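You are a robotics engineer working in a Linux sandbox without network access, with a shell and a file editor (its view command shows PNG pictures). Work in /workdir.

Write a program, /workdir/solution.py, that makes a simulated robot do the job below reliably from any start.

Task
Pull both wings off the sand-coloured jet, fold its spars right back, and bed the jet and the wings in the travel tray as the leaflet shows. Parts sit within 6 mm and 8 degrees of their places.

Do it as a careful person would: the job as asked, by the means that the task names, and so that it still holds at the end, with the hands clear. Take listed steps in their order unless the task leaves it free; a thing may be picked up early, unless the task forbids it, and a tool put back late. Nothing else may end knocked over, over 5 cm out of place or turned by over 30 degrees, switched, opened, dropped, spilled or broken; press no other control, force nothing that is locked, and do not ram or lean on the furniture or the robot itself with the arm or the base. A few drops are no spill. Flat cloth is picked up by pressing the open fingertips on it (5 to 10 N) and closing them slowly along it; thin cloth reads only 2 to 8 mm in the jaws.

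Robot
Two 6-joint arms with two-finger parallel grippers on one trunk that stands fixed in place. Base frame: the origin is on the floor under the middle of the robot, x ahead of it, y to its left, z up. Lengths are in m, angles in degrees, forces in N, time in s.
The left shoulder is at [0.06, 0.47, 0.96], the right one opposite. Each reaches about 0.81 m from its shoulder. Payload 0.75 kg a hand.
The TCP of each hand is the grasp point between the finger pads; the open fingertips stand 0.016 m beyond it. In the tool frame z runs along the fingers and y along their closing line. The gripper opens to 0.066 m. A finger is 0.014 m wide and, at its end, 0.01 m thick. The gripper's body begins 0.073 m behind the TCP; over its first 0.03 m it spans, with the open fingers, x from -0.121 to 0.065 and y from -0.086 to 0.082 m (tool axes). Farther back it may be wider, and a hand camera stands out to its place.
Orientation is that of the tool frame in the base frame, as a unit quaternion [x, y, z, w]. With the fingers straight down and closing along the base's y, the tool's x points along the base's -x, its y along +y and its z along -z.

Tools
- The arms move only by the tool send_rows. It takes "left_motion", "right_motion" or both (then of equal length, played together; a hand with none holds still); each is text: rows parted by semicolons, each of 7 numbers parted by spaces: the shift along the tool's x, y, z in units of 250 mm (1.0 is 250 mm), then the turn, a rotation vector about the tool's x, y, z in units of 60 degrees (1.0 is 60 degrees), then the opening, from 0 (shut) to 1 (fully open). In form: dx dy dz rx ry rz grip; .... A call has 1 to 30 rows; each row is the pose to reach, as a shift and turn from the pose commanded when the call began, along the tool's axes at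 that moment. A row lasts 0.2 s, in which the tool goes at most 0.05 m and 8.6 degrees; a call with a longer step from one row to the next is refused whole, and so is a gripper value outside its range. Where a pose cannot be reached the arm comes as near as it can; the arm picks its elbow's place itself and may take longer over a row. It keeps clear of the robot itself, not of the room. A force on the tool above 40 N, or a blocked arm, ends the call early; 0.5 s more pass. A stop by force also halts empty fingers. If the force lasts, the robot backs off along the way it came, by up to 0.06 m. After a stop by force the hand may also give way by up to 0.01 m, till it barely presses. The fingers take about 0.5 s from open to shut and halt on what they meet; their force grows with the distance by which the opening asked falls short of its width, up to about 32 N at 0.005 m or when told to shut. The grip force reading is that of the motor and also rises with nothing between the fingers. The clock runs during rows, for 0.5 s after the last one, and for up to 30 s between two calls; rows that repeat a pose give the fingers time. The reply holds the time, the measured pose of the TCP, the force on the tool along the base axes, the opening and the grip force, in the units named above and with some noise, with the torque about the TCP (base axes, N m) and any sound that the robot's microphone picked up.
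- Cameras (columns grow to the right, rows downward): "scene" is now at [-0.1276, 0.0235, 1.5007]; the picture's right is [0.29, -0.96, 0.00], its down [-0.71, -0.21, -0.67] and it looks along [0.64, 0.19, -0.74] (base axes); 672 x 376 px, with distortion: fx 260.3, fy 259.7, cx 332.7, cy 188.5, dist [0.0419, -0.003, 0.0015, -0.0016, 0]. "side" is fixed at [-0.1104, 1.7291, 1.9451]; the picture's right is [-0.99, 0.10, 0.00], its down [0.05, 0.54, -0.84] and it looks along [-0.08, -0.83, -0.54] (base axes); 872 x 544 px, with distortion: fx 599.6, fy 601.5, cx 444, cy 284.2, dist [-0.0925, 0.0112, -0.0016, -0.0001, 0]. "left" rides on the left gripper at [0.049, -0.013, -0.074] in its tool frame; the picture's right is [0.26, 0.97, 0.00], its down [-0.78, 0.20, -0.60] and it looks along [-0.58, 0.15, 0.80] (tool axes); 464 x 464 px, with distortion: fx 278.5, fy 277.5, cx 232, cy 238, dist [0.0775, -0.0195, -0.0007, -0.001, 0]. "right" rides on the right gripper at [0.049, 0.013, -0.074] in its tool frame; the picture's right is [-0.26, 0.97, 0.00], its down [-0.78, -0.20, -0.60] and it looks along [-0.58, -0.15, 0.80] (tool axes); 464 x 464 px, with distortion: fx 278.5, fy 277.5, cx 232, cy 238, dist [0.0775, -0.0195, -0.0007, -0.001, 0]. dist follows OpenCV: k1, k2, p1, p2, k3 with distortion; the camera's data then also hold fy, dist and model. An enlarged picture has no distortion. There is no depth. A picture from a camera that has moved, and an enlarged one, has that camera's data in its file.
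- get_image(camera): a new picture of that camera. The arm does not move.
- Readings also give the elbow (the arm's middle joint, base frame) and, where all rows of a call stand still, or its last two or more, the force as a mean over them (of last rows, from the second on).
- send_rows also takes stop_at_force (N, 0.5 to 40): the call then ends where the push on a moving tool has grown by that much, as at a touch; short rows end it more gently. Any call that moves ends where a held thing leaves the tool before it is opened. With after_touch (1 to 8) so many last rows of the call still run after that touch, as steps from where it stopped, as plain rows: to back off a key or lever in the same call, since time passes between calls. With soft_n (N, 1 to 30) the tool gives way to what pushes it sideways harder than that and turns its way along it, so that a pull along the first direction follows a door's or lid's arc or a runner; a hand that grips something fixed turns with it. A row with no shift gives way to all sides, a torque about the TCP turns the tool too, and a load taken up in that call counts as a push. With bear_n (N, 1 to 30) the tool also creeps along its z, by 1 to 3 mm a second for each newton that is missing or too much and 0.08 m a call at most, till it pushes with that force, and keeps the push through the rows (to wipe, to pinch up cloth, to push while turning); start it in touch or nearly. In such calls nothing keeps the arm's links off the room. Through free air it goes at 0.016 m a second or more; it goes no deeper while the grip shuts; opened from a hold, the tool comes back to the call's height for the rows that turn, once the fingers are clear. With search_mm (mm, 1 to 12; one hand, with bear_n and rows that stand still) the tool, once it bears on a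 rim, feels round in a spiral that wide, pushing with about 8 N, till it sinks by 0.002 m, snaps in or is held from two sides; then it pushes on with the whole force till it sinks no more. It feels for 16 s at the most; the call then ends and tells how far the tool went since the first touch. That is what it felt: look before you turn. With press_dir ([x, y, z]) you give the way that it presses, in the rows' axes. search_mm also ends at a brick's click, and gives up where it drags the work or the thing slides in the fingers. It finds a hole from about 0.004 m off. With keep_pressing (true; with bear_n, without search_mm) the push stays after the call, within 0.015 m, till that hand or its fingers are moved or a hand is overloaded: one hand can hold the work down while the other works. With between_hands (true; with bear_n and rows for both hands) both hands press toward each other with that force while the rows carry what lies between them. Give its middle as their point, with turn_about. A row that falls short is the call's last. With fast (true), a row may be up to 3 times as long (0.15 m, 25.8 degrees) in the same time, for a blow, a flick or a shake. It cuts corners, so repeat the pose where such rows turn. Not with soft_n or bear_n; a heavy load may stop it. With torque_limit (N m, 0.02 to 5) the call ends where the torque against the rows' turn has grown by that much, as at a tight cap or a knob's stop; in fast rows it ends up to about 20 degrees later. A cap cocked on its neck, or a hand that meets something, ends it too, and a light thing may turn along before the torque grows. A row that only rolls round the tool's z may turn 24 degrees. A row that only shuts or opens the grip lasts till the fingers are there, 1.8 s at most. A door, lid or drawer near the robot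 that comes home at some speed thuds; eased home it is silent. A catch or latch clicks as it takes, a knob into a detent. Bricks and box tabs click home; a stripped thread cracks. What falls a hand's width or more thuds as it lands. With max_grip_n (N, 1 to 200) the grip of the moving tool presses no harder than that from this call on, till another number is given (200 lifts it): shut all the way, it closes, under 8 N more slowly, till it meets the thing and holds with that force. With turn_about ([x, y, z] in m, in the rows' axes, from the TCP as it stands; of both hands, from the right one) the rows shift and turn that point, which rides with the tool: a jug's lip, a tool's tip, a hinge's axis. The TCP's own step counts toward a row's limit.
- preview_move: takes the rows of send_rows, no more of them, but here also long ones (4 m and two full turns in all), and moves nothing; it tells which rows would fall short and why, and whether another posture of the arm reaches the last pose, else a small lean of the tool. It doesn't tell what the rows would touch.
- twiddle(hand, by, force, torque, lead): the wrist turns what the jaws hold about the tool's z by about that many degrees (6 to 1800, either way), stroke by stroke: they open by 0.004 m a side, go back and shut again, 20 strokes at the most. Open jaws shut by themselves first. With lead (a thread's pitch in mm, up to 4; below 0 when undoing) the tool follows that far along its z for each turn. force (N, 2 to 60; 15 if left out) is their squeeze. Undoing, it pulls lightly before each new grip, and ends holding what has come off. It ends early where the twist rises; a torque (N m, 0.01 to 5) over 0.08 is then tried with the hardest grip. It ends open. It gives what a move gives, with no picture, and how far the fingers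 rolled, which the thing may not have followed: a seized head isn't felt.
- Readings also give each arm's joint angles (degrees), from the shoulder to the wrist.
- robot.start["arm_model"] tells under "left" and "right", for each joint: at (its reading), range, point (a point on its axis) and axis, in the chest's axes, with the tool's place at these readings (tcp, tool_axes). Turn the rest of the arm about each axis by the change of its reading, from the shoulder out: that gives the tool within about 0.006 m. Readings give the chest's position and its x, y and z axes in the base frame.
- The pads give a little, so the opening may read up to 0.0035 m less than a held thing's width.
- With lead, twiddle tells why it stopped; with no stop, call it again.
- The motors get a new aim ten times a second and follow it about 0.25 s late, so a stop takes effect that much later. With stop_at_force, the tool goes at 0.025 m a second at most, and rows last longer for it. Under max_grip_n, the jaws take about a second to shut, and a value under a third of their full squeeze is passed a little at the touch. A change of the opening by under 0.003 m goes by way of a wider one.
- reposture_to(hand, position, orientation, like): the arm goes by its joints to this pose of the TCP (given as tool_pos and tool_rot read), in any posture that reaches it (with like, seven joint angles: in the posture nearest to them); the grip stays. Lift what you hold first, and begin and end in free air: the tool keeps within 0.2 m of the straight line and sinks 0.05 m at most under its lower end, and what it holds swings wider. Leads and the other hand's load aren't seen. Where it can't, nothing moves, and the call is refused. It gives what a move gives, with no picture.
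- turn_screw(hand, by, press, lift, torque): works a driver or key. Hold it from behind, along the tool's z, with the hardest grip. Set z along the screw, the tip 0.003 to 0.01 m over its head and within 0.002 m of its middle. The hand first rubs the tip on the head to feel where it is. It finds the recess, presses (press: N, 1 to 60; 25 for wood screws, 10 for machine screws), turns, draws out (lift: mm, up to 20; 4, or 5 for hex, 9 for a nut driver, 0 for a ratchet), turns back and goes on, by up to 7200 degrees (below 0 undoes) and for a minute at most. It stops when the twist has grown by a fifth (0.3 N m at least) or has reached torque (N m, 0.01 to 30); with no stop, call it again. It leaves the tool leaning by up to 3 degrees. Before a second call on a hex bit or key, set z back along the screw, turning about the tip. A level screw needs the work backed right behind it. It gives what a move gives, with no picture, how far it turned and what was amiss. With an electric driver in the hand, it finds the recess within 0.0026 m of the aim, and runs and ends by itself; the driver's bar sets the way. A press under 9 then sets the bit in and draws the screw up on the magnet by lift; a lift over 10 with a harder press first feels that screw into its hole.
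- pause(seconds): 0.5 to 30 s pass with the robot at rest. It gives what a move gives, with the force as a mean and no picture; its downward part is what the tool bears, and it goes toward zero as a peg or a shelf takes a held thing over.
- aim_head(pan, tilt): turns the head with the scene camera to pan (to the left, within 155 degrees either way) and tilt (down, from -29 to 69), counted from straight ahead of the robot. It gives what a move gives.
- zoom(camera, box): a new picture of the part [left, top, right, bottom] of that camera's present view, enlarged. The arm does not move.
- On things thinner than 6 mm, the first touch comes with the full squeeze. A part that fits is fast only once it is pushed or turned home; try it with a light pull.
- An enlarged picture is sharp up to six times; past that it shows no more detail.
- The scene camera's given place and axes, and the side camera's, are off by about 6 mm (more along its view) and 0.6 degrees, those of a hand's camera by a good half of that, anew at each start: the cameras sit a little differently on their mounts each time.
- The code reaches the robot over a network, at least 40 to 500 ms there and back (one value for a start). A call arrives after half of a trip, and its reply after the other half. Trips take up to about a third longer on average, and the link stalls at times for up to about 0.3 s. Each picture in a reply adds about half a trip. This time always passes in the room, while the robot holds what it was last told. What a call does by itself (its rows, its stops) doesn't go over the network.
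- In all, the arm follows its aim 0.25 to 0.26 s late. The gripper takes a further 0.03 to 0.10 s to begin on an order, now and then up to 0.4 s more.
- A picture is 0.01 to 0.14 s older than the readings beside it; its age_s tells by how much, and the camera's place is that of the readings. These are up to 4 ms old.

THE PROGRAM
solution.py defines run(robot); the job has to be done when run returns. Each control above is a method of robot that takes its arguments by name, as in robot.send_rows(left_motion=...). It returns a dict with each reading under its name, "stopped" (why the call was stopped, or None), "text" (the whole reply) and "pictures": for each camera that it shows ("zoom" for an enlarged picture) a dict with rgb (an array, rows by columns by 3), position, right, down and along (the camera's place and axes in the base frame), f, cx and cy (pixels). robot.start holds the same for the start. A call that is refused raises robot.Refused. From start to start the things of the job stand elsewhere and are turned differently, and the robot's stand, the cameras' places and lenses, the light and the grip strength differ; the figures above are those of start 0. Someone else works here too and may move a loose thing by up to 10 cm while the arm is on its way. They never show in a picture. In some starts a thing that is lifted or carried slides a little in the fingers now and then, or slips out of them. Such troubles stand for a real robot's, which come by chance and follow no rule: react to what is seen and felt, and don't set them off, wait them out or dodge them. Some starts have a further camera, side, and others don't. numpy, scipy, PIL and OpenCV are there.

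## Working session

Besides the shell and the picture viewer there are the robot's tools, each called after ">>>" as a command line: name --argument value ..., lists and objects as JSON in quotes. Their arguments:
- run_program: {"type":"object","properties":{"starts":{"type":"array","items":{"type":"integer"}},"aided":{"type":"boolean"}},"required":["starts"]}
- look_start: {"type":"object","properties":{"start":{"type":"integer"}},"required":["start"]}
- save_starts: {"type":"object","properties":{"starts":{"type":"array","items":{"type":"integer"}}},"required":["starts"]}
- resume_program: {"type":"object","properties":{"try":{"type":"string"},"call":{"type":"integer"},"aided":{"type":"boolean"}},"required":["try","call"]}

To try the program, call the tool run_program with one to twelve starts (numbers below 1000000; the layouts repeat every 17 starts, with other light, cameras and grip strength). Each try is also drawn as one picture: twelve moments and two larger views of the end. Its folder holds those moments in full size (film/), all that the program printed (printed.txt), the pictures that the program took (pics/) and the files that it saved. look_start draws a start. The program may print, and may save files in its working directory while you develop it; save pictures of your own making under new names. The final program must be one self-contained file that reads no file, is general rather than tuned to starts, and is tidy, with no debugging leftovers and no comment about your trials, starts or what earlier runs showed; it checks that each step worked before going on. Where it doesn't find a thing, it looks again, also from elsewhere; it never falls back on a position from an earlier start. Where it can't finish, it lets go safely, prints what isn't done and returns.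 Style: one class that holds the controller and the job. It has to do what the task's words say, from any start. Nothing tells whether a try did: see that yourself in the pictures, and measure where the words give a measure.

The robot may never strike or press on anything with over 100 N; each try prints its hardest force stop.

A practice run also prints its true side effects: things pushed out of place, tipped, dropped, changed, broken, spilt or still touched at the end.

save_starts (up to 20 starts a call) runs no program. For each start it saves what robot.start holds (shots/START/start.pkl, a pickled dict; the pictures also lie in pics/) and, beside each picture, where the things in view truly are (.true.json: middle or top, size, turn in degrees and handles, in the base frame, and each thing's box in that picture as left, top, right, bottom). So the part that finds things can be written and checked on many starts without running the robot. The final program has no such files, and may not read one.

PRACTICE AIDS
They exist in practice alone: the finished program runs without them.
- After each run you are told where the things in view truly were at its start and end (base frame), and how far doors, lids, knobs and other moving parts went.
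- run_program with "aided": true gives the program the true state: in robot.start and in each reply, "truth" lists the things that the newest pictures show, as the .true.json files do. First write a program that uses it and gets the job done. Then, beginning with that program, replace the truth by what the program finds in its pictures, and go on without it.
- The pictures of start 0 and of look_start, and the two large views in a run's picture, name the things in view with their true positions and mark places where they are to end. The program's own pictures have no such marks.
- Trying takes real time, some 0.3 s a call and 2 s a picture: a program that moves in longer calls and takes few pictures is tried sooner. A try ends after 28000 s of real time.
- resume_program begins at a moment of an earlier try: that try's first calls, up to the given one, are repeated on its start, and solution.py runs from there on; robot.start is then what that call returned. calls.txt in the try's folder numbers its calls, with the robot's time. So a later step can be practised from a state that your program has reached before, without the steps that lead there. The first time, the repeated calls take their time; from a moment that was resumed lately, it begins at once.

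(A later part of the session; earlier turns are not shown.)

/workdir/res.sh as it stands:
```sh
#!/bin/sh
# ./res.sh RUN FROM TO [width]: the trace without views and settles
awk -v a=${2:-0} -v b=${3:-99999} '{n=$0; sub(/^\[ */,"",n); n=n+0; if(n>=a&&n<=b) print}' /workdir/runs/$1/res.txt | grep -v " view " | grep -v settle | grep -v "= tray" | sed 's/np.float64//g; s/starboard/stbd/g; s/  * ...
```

View /workdir/v/a.png

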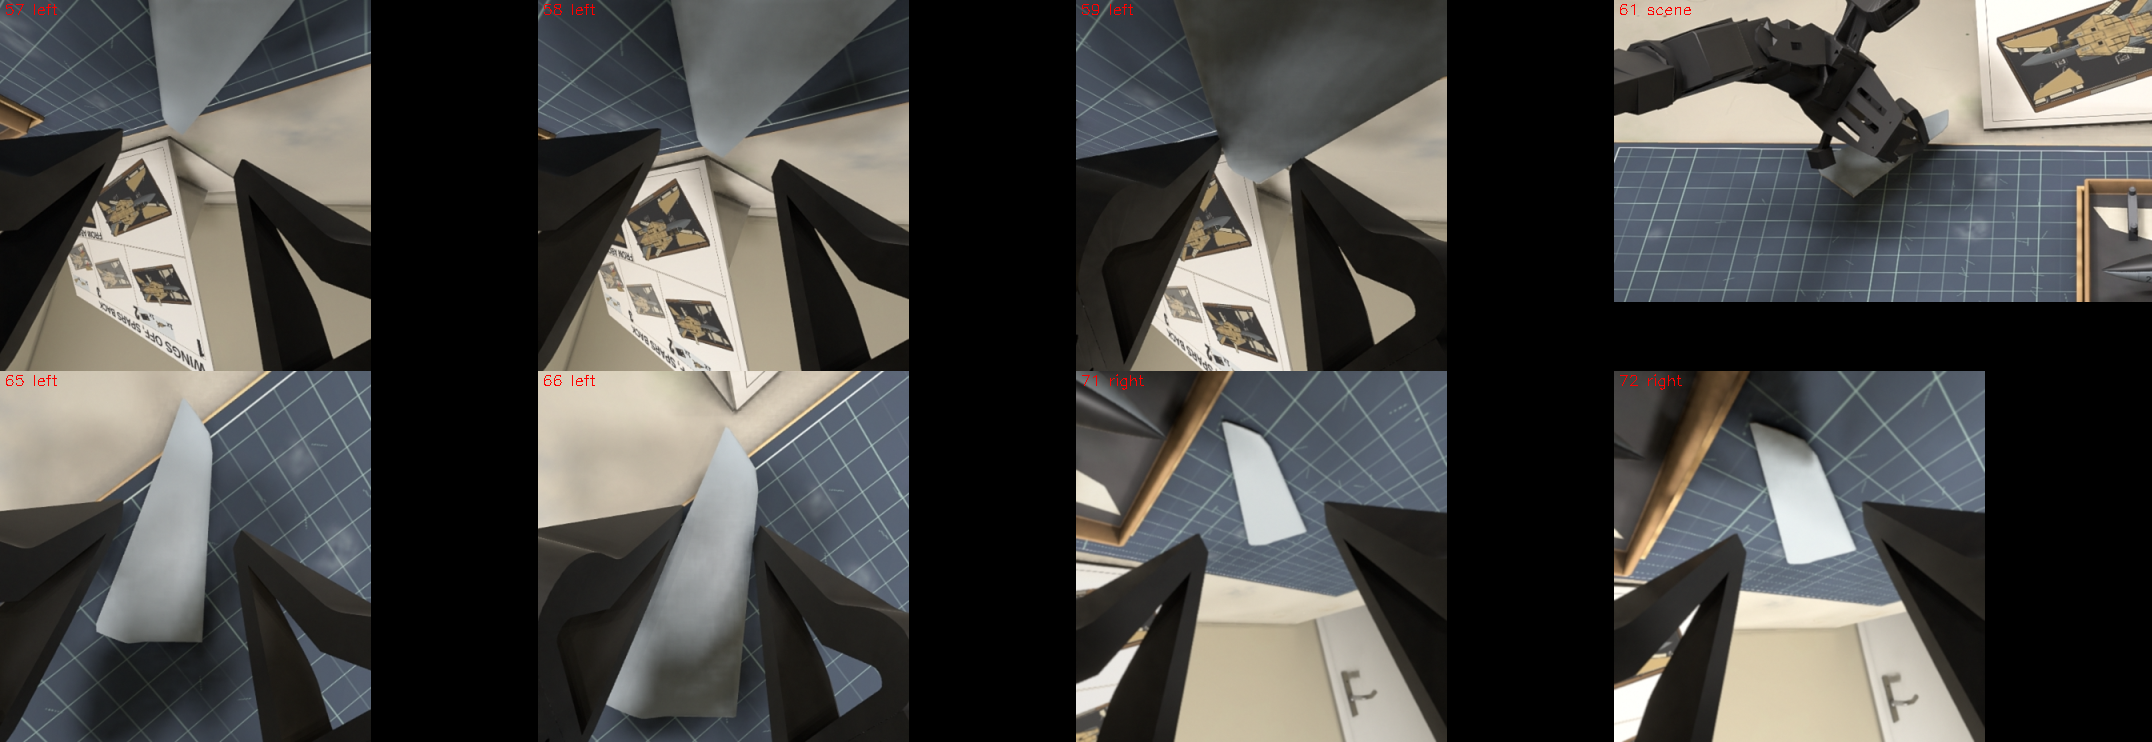

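```bash
cd /workdir; ./res.sh 027_start1 225 400 170 | grep -v -E 'jaws|RELEASE|LIFT' | head -90
```

```text
[225 529s] HALT left ['stopped in row 1 (left hand): the force on the tool passed its limit at 40 N (the readings are from after the stop); the commanded pose is now the 
[228 533s] follow 0.88 n134 step[3.3 -2.7 37. -1.2 -0.6 0.9] port wing [-107.3 167.3 39.8] h0.9 t1.5 | err [-0.3 0.3 -0.2] dh-0.1 tt1
[228 533s] SET_WING_DOWN left .
[231 546s] follow 0.87 n132 step[-12.1 -89.9 9.9 1.8 -1.5 -105.7] port wing [-119.5 77.4 49.6] h-104.8 t0.8 | err [-1.5 0.4 -0.4] dh0.2 tt1
[239 558s] follow 0.90 n245 step[1.1 0.2 -0.3 -0.2 0.1 0. ] port wing [-118. 80.2 3.1] h-105.1 t0.2 | err [-1. 0.2 0.1] dh-0.1 tt0
[239 558s] SURVEY .
[244 568s] = jet [-21.8 -216.5 6.7] h-0.1 t0.2 | err [-0.6 -1.6 0.7] dh-0.1 tt0
[244 568s] = port wing [-117.7 80.4 2.5] h-105.0 t0.1 | err [-0.7 0.4 -0.5] dh-0.0 tt0 level1 sc0.87 w3.74
[244 568s] = stbd wing [53.4 -84.3 20.2] h90.1 t0.2 | err [2.4 -1.3 -1.8] dh0.1 tt0 level1 sc0.83 w3.42
[244 568s] = spars {-1: (48.0), 1: (47.5)} [48.0, 47.9] ['the port wing is not in its bed']
[244 568s] STOW port wing
[244 568s] plan port wing right (-1, 5, 25, -1) -> [-89.8 -83.9 20.4] h-90 t0 2.7s
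[244 568s] PICK right port wing (-1, 5, 25, -1)
[246 579s] follow 0.82 n117 step[-0.8 -0. 0.5 -0.1 0.2 -0.2] port wing [-118.5 80.4 3.1] h-105.3 t0.1 | err [-1.5 0.4 0.1] dh-0.3 tt0
[248 582s] follow 0.80 n108 step[-0.1 -0.4 0.1 0. 0.1 0.1] port wing [-118.6 79.9 3.2] h-105.2 t0.2 | err [-1.6 -0.1 0.2] dh-0.2 tt0
[254 593s] follow 0.83 n101 step[4.5 -1.5 26.7 -0.2 0.9 -1.4] port wing [-114. 78.4 29.9] h-106.6 t1.1 | err [-1. -0.6 -0.1] dh0.4 tt0
[254 593s] SET_WING_DOWN right .
[256 597s] follow 0.71 n82 step[22.4 -163. 33.2 -2.2 1.4 15. ] port wing [-91.6 -84.6 63.1] h-91.5 t3.6 | err [-1.6 -0.6 3.1] dh-1.5 tt1
[257 597s] HOVER right . 9.575149631178025 1.0
[262 605s] follow 0.75 n91 step[3. -1.4 -34.9 3.5 -3.1 2.6] port wing [-88.6 -86. 28.2] h-89.0 t1.2 | err [-0.6 -1. 1.2] dh0.0 tt3
[267 612s] follow 0.75 n92 step[-2.1 1.4 1.3 -0.4 1. -0.9] port wing [-90.7 -84.7 29.5] h-89.9 t0.2 | err [-0.7 -0.7 0.5] dh0.1 tt2
[270 616s] follow 0.75 n92 step[1.1 -0.6 -0.1 -0.1 0. -0.5] port wing [-89.6 -85.3 29.4] h-90.4 t0.1 | err [-0.6 -1.3 0.4] dh0.6 tt2
[273 619s] follow 0.75 n91 step[-1.1 0.4 0. -0. 0.4 0.3] port wing [-90.7 -84.8 29.4] h-90.1 t0.2 | err [-0.7 -0.8 0.4] dh-0.1 tt1
[279 628s] follow 0.75 n92 step[0.7 -0.5 0.3 0.1 -0.2 0.1] port wing [-90. -85.3 29.7] h-90.1 t0.1 | err [-0. -1.3 0.7] dh-0.1 tt2
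[289 643s] follow 0.79 n197 step[-3.2 -8.3 -0.2 -0.7 -1.4 0.4] port wing [-92. -91.6 22.3] h-90.0 t1.5 | err [-0. -0.6 0.3] dh-0.0 tt0
[289 643s] SURVEY .
[294 654s] = jet [-22.2 -216.7 6.7] h0.0 t0.1 | err [-1.1 -1.8 0.7] dh0.0 tt0
[294 654s] = stbd wing [52.8 -84.4 20.2] h90.3 t0.2 | err [2.8 -1.4 -1.8] dh0.3 tt0 level1 sc0.83 w3.40
[294 654s] = port wing [-91.1 -91.8 20.5] h-89.8 t0.2 | err [0.9 -0.8 -1.5] dh0.2 tt0 level1 sc0.85 w3.08
[294 654s] = spars {-1: (48.0), 1: (48.0)} [48.0, 47.9] ['the port wing is not in its bed']
[294 654s] STOW port wing
[294 654s] !! NoWay no way was found to move the port wing
[294 654s] DRAG port wing
[297 675s] follow 0.90 n121 step[-1.6 -0.1 1. -1.1 0.1 -0.3] port wing [-92.8 -92. 21.4] h-90.0 t1.2 | err [-0.8 -1. -0.6] dh-0.0 tt0
[303 694s] SURVEY .
[314 734s] = jet [-21.2 -215.6 5.6] h-0.1 t0.1 | err [-0.1 -2.7 -0.4] dh-0.1 tt0
[314 734s] = port wing [-89.8 -77.9 20.8] h-88.7 t0.2 | err [0.2 -0.9 -1.2] dh-0.7 tt2 level1 sc0.73 w6.05
[314 734s] = stbd wing [52.9 -82.9 20.2] h90.0 t0.2 | err [1.9 -0.9 -1.8] dh-0.0 tt0 level1 sc0.81 w3.77
[314 734s] = spars {-1: (48.0), 1: (47.5)} [48.0, 47.9] ['the port wing is not in its bed']
[314 734s] STOW port wing
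[314 734s] !! NoWay no way was found to move the port wing
[314 734s] DRAG port wing
[316 745s] follow 0.89 n142 step[-0.6 -0.7 0.6 -0.8 -0.2 0.2] port wing [-90.4 -78.6 21.5] h-88.5 t0.9 | err [-0.4 -1.6 -0.5] dh-0.5 tt2
[319 756s] HALT right ['stopped in row 19 (right hand): the force on the tool passed its limit at 40 N (the readings are from after the stop); the commanded pose is now t
[319 756s] !! Trouble the right arm halted: stopped in row 19 (right hand): the force on the tool passed its limit at 40 N (the readings are from after the stop); the com
[319 756s] RECOVER
[322 761s] SURVEY .
[342 840s] = jet [-7.3 -196.5 6.6] h-0.4 t0.1 | err [12.7 16.4 0.6] dh0.6 tt0
[342 840s] = stbd wing [66.6 -65. 20.1] h89.9 t0.2 | err [15.6 17. -1.9] dh0.9 tt0 level1 sc0.83 w3.72
[342 840s] = port wing [-73.7 -59.7 20.5] h-89.5 t0.1 | err [14.3 17.3 -1.5] dh0.5 tt1 level1 sc0.82 w3.45
[342 840s] = spars {-1: (48.0), 1: (48.0)} [48.0, 47.9] ['the port wing is not in its bed']
[342 840s] STOW port wing
[342 840s] plan port wing right (-1, 5, 18, -1) -> [-76. -63.3 20.4] h-90 t0 3.4s
[342 840s] PICK right port wing (-1, 5, 18, -1)
[346 861s] follow 0.73 n104 step[-1.6 0.8 1. -0.2 -0. -0.2] port wing [-75.4 -58.9 21.5] h-89.7 t0.3 | err [12.6 18.1 -0.5] dh0.3 tt1
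[348 864s] follow 0.75 n101 step[-0.2 -0.2 0.6 -0.2 -0.1 -0. ] port wing [-75.5 -59.1 22.1] h-89.7 t0.5 | err [12.5 17.9 0.1] dh0.3 tt1
[357 880s] follow 0.77 n94 step[0.3 -0.9 29.1 0.2 -0.3 -0.3] port wing [-75.3 -60. 51.2] h-90.0 t0.5 | err [12.7 17. 1.2] dh0.0 tt2
[357 880s] SET_WING_DOWN right .
[359 883s] follow 0.66 n78 step[-3.7 -6.3 12.5 -3.8 2.8 -2.1] port wing [-79. -66.3 63.7] h-91.9 t4.9 | err [11. 16.7 3.7] dh-1.9 tt1
[360 883s] HOVER right . 9.566310093032147 1.0
[367 895s] follow 0.74 n90 step[4.1 2.2 -36.5 6.5 -3.9 3. ] port wing [-74.9 -64.2 27.2] h-89.0 t2.7 | err [12.1 16.8 1.2] dh-0.0 tt5
[374 905s] follow 0.76 n93 step[-1.6 -0.2 3.1 -2. 0.8 -1.4] port wing [-76.4 -64.4 30.2] h-90.4 t0.7 | err [12.6 16.6 0.2] dh0.6 tt3
[383 918s] follow 0.76 n92 step[0.3 0.3 -0.8 -0.2 0.4 0. ] port wing [-76.2 -64.1 29.4] h-90.4 t0.2 | err [12.8 16.9 0.4] dh0.6 tt2
[393 934s] follow 0.81 n213 step[-1.1 -1.3 -0.6 -0.6 -0.5 -0.5] port wing [-76.8 -64. 22.5] h-91.0 t0.7 | err [12.2 17. 0.5] dh0.0 tt0
[393 934s] SURVEY .
[398 943s] = jet [-7.5 -196.5 6.6] h-0.4 t0.1 | err [12.6 16.5 0.6] dh0.6 tt0
[398 943s] = stbd wing [66.5 -64.9 20.1] h89.9 t0.2 | err [15.5 17.1 -1.9] dh0.9 tt0 level1 sc0.84 w3.74
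[398 943s] = port wing [-75.3 -64.1 20.5] h-90.7 t0.1 | err [13.7 16.9 -1.5] dh0.3 tt0 level1 sc0.84 w3.56
[398 943s] = spars {-1: (48.0), 1: (48.0)} [48.0, 47.9] []
[398 943s] end; wall 1199 cpu 137
```

```bash
cd /workdir; sed -n '/^\[21[6-9] /,/^\[228 /p' runs/027_start1/res.txt | cut -c1-190 | head -20; grep -h "HALT" runs/026*/res.txt runs/027*/res.txt runs/043*/res.txt | grep -v 'left the tool' | cut -c1-140 | head -20; grep -h " jaws 0.0" runs/027*/res.txt runs/043*/res.txt | grep -E -- '-> [345][0-9]' | awk '{print $NF}' | tr -d ']' | sort -n | awk '{a[NR]=$1} END{print a[1],a[int(NR/4)],a[int(NR/2)],a[int(NR*3/4)],a[NR-2],a[NR-1],a[NR],NR}'
```

```text
[216   502s]     = tray [ -19.7 -215.    -0. ] h-0.1 t0.1 | err [0.3 0.  0.5] dh-0.1 tt0
[216   502s]     = jet [ -21.9 -216.3    6.7] h-0.1 t0.2 | err [-0.8 -1.3  0.7] dh-0.1 tt0
[216   502s]     = starboard wing [ 53.3 -84.1  20.2] h90.1 t0.2 | err [ 2.3 -1.1 -1.8] dh0.1 tt0 level1 sc0.84 w3.43
[216   502s]     = port wing [-109.8  169.8    2.5] h-0.1 t0.1 | err [ 0.2  0.8 -0.5] dh-0.1 tt0 level1 sc0.90 w2.68
[216   502s]     = spars {-1: np.float64(48.0), 1: np.float64(48.0)} [48.0, 47.9] ['the port wing is not in its bed']
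[216   502s] STOW port wing
[216   502s]   plan port wing left (-1, -8, 0, -1) -> [-120.    80.     2.5] h-105 t0 2.5s
[216   502s]   PICK left port wing (-1, -8, 0, -1)
[219   519s]     view 68 left ok 0.72 n167 [-1.1 -1.3 -0.3 -0.2  0.1  0.1]
[219   519s]     follow 0.87 n140 step[-0.9  0.2  0.3 -0.1 -0.1  0.1] port wing [-110.6  169.9    2.9] h-0.0 t0.2 | err [-0.6  0.9 -0.1] dh-0.0 tt0
[220   521s]     settle [-102.8  163.2   51.4] x1 miss [ 0.6  0.4  2.1 -0.1 -0.  -0.2] F[ 0.4 -0.3 -0.3]
[221   521s]     view 69 left ok 0.72 n95 [-0.4 -0.3 -0.2 -0.  -0.  -0. ]
[221   521s]     follow 0.92 n147 step[ 0.   0.  -0.1  0.   0.  -0. ] port wing [-110.6  170.     2.7] h-0.0 t0.2 | err [-0.6  1.  -0.3] dh-0.0 tt0
[223   525s]     settle [-102.7  163.2   28.2] x2 miss [-0.3  0.6 -0.9  0.1 -0.  -0. ] F[-0.6  0.6 -1. ]
   STOPPED 225 send_rows stopped in row 1 (left hand): the force on the tool passed its limit at 40 N (the readings are from after the stop); the commanded pose is now the measured one
[225   529s]     HALT left ['stopped in row 1 (left hand): the force on the tool passed its limit at 40 N (the readings are from after the stop); the commanded pose is now the measured one']
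[226   530s]     jaws 0.0 -> 44.7 gf 19.1 tool [-101.1  163.3   17.2] F[-0.9  1.5  1.8]
[226   530s]   LIFT left 30
[228   533s]     view 70 left ok 0.82 n59 [-0.   0.1 -0.1  0.1 -0.  -0. ]
[482  1697s]   HALT left ["stopped in row 10 (left hand): the force on the tool changed by as much as was asked; the commanded pose now lies
[171   534s]     HALT left ['stopped in row 14 (left hand): the force on the tool passed its limit at 40 N (the readings are from after the 
[ 58   156s]   HALT left ["stopped in row 20 (left hand): the force on the tool changed by as much as was asked; the commanded pose now lies
[225   529s]     HALT left ['stopped in row 1 (left hand): the force on the tool passed its limit at 40 N (the readings are from after the s
[319   756s]   HALT right ['stopped in row 19 (right hand): the force on the tool passed its limit at 40 N (the readings are from after the 
[105   288s]   HALT left ['stopped in row 26 (left hand): the arm was blocked; the commanded pose is now the measured one'] [ 1.3  0.6 -0.6]
[175   465s]   HALT left ['stopped in row 24 (left hand): the arm was blocked; the commanded pose is now the measured one'] [ 3.6 -1.3 -0.3]
[423  1112s]   HALT left ['stopped in row 23 (left hand): the arm was blocked; the commanded pose is now the measured one'] [ 1.6 -0.6  0. ]
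-0.6  1.3 2.4 9.1 12.5 13.1 57
```

```bash
cd /workdir; for f in runs/026*/res.txt runs/027*/res.txt runs/043*/res.txt; do grep -H -B4 "HALT.*\(blocked\|40 N\)" $f | cut -c6-175 | sed 's/res.txt//'; done | head -50
```

```text
026_start11/-[168   526s]     follow 0.72 n22 step[-1.5 -0.3 -0.   0.9 -2.  -0.2] jet [-62.1 293.9  20.6] h115.9 t0.1 | err [ 1.9  1.8 -2.4] dh-0.1 tt2
026_start11/-[170   530s]     view 49 left UNSURE 0.86 n20 [ 0.  -0.4  0.2 -0.1 -0.  -0.1]
026_start11/-[170   530s]     follow 0.79 n31 step[-79.7  39.6   0.6  -0.    0.6 -35.7] jet [-141.8  333.5   21.2] h80.2 t0.5 | err [ 1.6  1.3 -2.8] dh0.2 tt3
026_start11/-   STOPPED 171 send_rows stopped in row 14 (left hand): the force on the tool passed its limit at 40 N (the readings are from after the stop); the com
026_start11/:[171   534s]     HALT left ['stopped in row 14 (left hand): the force on the tool passed its limit at 40 N (the readings are from after the stop); the
027_start1/-[221   521s]     view 69 left ok 0.72 n95 [-0.4 -0.3 -0.2 -0.  -0.  -0. ]
027_start1/-[221   521s]     follow 0.92 n147 step[ 0.   0.  -0.1  0.   0.  -0. ] port wing [-110.6  170.     2.7] h-0.0 t0.2 | err [-0.6  1.  -0.3] dh-0.0 tt0
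027_start1/-[223   525s]     settle [-102.7  163.2   28.2] x2 miss [-0.3  0.6 -0.9  0.1 -0.  -0. ] F[-0.6  0.6 -1. ]
027_start1/-   STOPPED 225 send_rows stopped in row 1 (left hand): the force on the tool passed its limit at 40 N (the readings are from after the stop); the comma
027_start1/:[225   529s]     HALT left ['stopped in row 1 (left hand): the force on the tool passed its limit at 40 N (the readings are from after the stop); the c

027_start1/-[316   745s]   follow 0.89 n142 step[-0.6 -0.7  0.6 -0.8 -0.2  0.2] port wing [-90.4 -78.6  21.5] h-88.5 t0.9 | err [-0.4 -1.6 -0.5] dh-0.5 tt2
027_start1/-[317   748s]   jaws 0.0 -> 0.0 gf 1.7 tool [-101.7  -48.5  106.5] F[ 0.2  0.5 -0.5]
027_start1/-[318   751s]   settle [-102.1  -50.1   58. ] x1 miss [-1.5  0.3  0.2  0.1  0.1 -0.1] F[-0.3 -0.2  0.4]
027_start1/-   STOPPED 319 send_rows stopped in row 19 (right hand): the force on the tool passed its limit at 40 N (the readings are from after the stop); the com
027_start1/:[319   756s]   HALT right ['stopped in row 19 (right hand): the force on the tool passed its limit at 40 N (the readings are from after the stop); the 
027_start17/-[100   276s]     settle [  9.7 265.7  62.3] x1 miss [-0.5 -0.6  0.   0.   0.  -0.2] F[1.6 0.4 0.2]
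027_start17/-[103   281s]     settle [  8.  259.7  52.1] x3 miss [ 0.6  0.5 -0.3 -0.   0.1  0.1] F[ 4.4  0.3 -1.1]
027_start17/-[104   282s]     jaws 0.0 -> 45.2 gf 32.7 tool [  8.5 260.6  51.3] F[ 4.2 -1.2  0. ]
027_start17/-   STOPPED 105 send_rows stopped in row 26 (left hand): the arm was blocked; the commanded pose is now the measured one
027_start17/:[105   288s]   HALT left ['stopped in row 26 (left hand): the arm was blocked; the commanded pose is now the measured one'] [ 1.3  0.6 -0.6]

027_start17/-[170   453s]     settle [ 10.9 284.4  60.8] x1 miss [-0.2  0.7 -1.   0.1 -0.  -0.2] F[ 0.3 -0.6 -1. ]
027_start17/-[173   458s]     settle [  8.1 278.2  50.9] x3 miss [-0.  -0.2 -0.4 -0.   0.1  0.1] F[ 1.8 -0.3 -1.5]
027_start17/-[174   460s]     jaws 0.0 -> 43.3 gf 32.4 tool [  8.1 278.3  50.6] F[ 0.7 -1.4 -0.1]
027_start17/-   STOPPED 175 send_rows stopped in row 24 (left hand): the arm was blocked; the commanded pose is now the measured one
027_start17/:[175   465s]   HALT left ['stopped in row 24 (left hand): the arm was blocked; the commanded pose is now the measured one'] [ 3.6 -1.3 -0.3]

027_start17/-[420  1103s]     settle [ 11.3 264.   58.3] x2 miss [-0.3 -0.7 -1.   0.2  0.1  0. ] F[ 1.2 -0.2 -0.8]
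027_start17/-[421  1105s]     settle [  8.5 256.1  49.7] x1 miss [-0.3  0.3 -0.2  0.2  0.2  0.1] F[ 1.3  0.4 -0.6]
027_start17/-[422  1106s]     jaws 0.0 -> 45.7 gf 33.0 tool [  7.6 255.5  49.7] F[ 1.8 -0.7 -0.3]
027_start17/-   STOPPED 423 send_rows stopped in row 23 (left hand): the arm was blocked; the commanded pose is now the measured one
027_start17/:[423  1112s]   HALT left ['stopped in row 23 (left hand): the arm was blocked; the commanded pose is now the measured one'] [ 1.6 -0.6  0. ]
```

```bash
cd /workdir; grep -H -E '!!' runs/02[3-7]*/res.txt runs/043*/res.txt | grep -v NoWay | sed 's/runs.//; s/.res.txt//; s/  */ /g' | cut -c1-120 | grep -v -E 'start1[57]' | head -50; grep -H -B1 'not where' runs/02[3-7]*/res.txt runs/043*/res.txt | grep FAILED | sed 's/runs.//; s/.res.txt//; s/  */ /g' | cut -c1-150 | head -30
```

```text
026_start0:[ 93 298s] !! Trouble the left arm halted: stopped in row 1 (left hand): the held thing left the tool; the co
026_start0:[130 434s] !! Trouble the left arm halted: stopped in row 5 (left hand): the held thing left the tool; the co
026_start0:[172 580s] !! Trouble the right arm halted: stopped in row 24 (right hand): the held thing left the tool; the
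026_start0:[211 727s] !! Trouble the fingers missed the starboard wing
026_start11:[171 534s] !! Trouble the left arm halted: stopped in row 14 (left hand): the force on the tool passed its l
026_start11:[290 858s] !! Trouble the fingers missed the port wing
026_start11:[320 970s] !! Trouble the fingers missed the port wing
026_start16:[ 57 151s] !! Trouble the left arm halted: stopped in row 16 (left hand): the held thing left the tool; the 
026_start16:[155 414s] !! Trouble the jet is not where it should be
026_start2:[159 400s] !! Trouble the fingers missed the port wing
026_start2:[182 473s] !! Trouble the fingers missed the port wing
026_start2:[204 535s] !! Trouble the fingers missed the port wing
026_start2:[403 1062s] !! Trouble the fingers missed the port wing
027_start1:[319 756s] !! Trouble the right arm halted: stopped in row 19 (right hand): the force on the tool passed its 
027_start13:[191 481s] !! Trouble the left arm halted: stopped in row 9 (left hand): the held thing left the tool; the c
027_start3:[ 64 183s] !! Trouble the port wing is not where it should be
027_start7:[206 521s] !! Trouble the starboard wing is not where it should be
027_start7:[227 576s] !! Trouble the left arm halted: stopped in row 7 (left hand): the held thing left the tool; the co
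027_start9:[216 552s] !! Trouble the right arm halted: stopped in row 7 (right hand): the held thing left the tool; the 
043_start12:[256 518s] !! Trouble the port wing is not where it should be
043_start7:[197 456s] !! Trouble the starboard wing is not where it should be
043_start7:[217 506s] !! Trouble the left arm halted: stopped in row 6 (left hand): the held thing left the tool; the co
043_start7:[241 575s] !! Trouble the fingers missed the starboard wing
043_start7:[289 735s] !! Trouble the left arm halted: stopped in row 9 (left hand): the held thing left the tool; the co
026_start16-[155 414s] follow FAILED jet [ 17.3 214.7 -0.6] h-2.8 t0.3 | err [-10.6 -33. -25.6] dh0.2 tt16
027_start17-[138 375s] follow FAILED jet [-79.2 216.1 1. ] h59.6 t2.0 | err [-0.6 -0.3 0. ] dh-0.4 tt2
027_start17-[208 548s] follow FAILED jet [-65.8 219.6 -0.3] h59.4 t0.1 | err [ 0.3 0.7 -0.3] dh-0.6 tt0
027_start3-[ 64 183s] follow FAILED port wing [-101.2 380.1 40.3] h-120.5 t0.6 | err [ 0.8 4.1 -11.7] dh-4.5 tt30
027_start7-[206 521s] follow FAILED starboard wing [124.4 159.3 27.8] h-60.4 t179.8 | err [ 2.4 -0.7 -0.2] dh178.6 tt179
043_start12-[256 518s] follow FAILED port wing [-117.3 80.2 3. ] h-94.2 t0.1 | err [-21.3 -71.8 -0. ] dh3.8 tt0
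043_start7-[197 456s] follow FAILED starboard wing [125.3 158.8 30.6] h-60.6 t179.9 | err [2.3 0.8 0.6] dh-179.6 tt180
```

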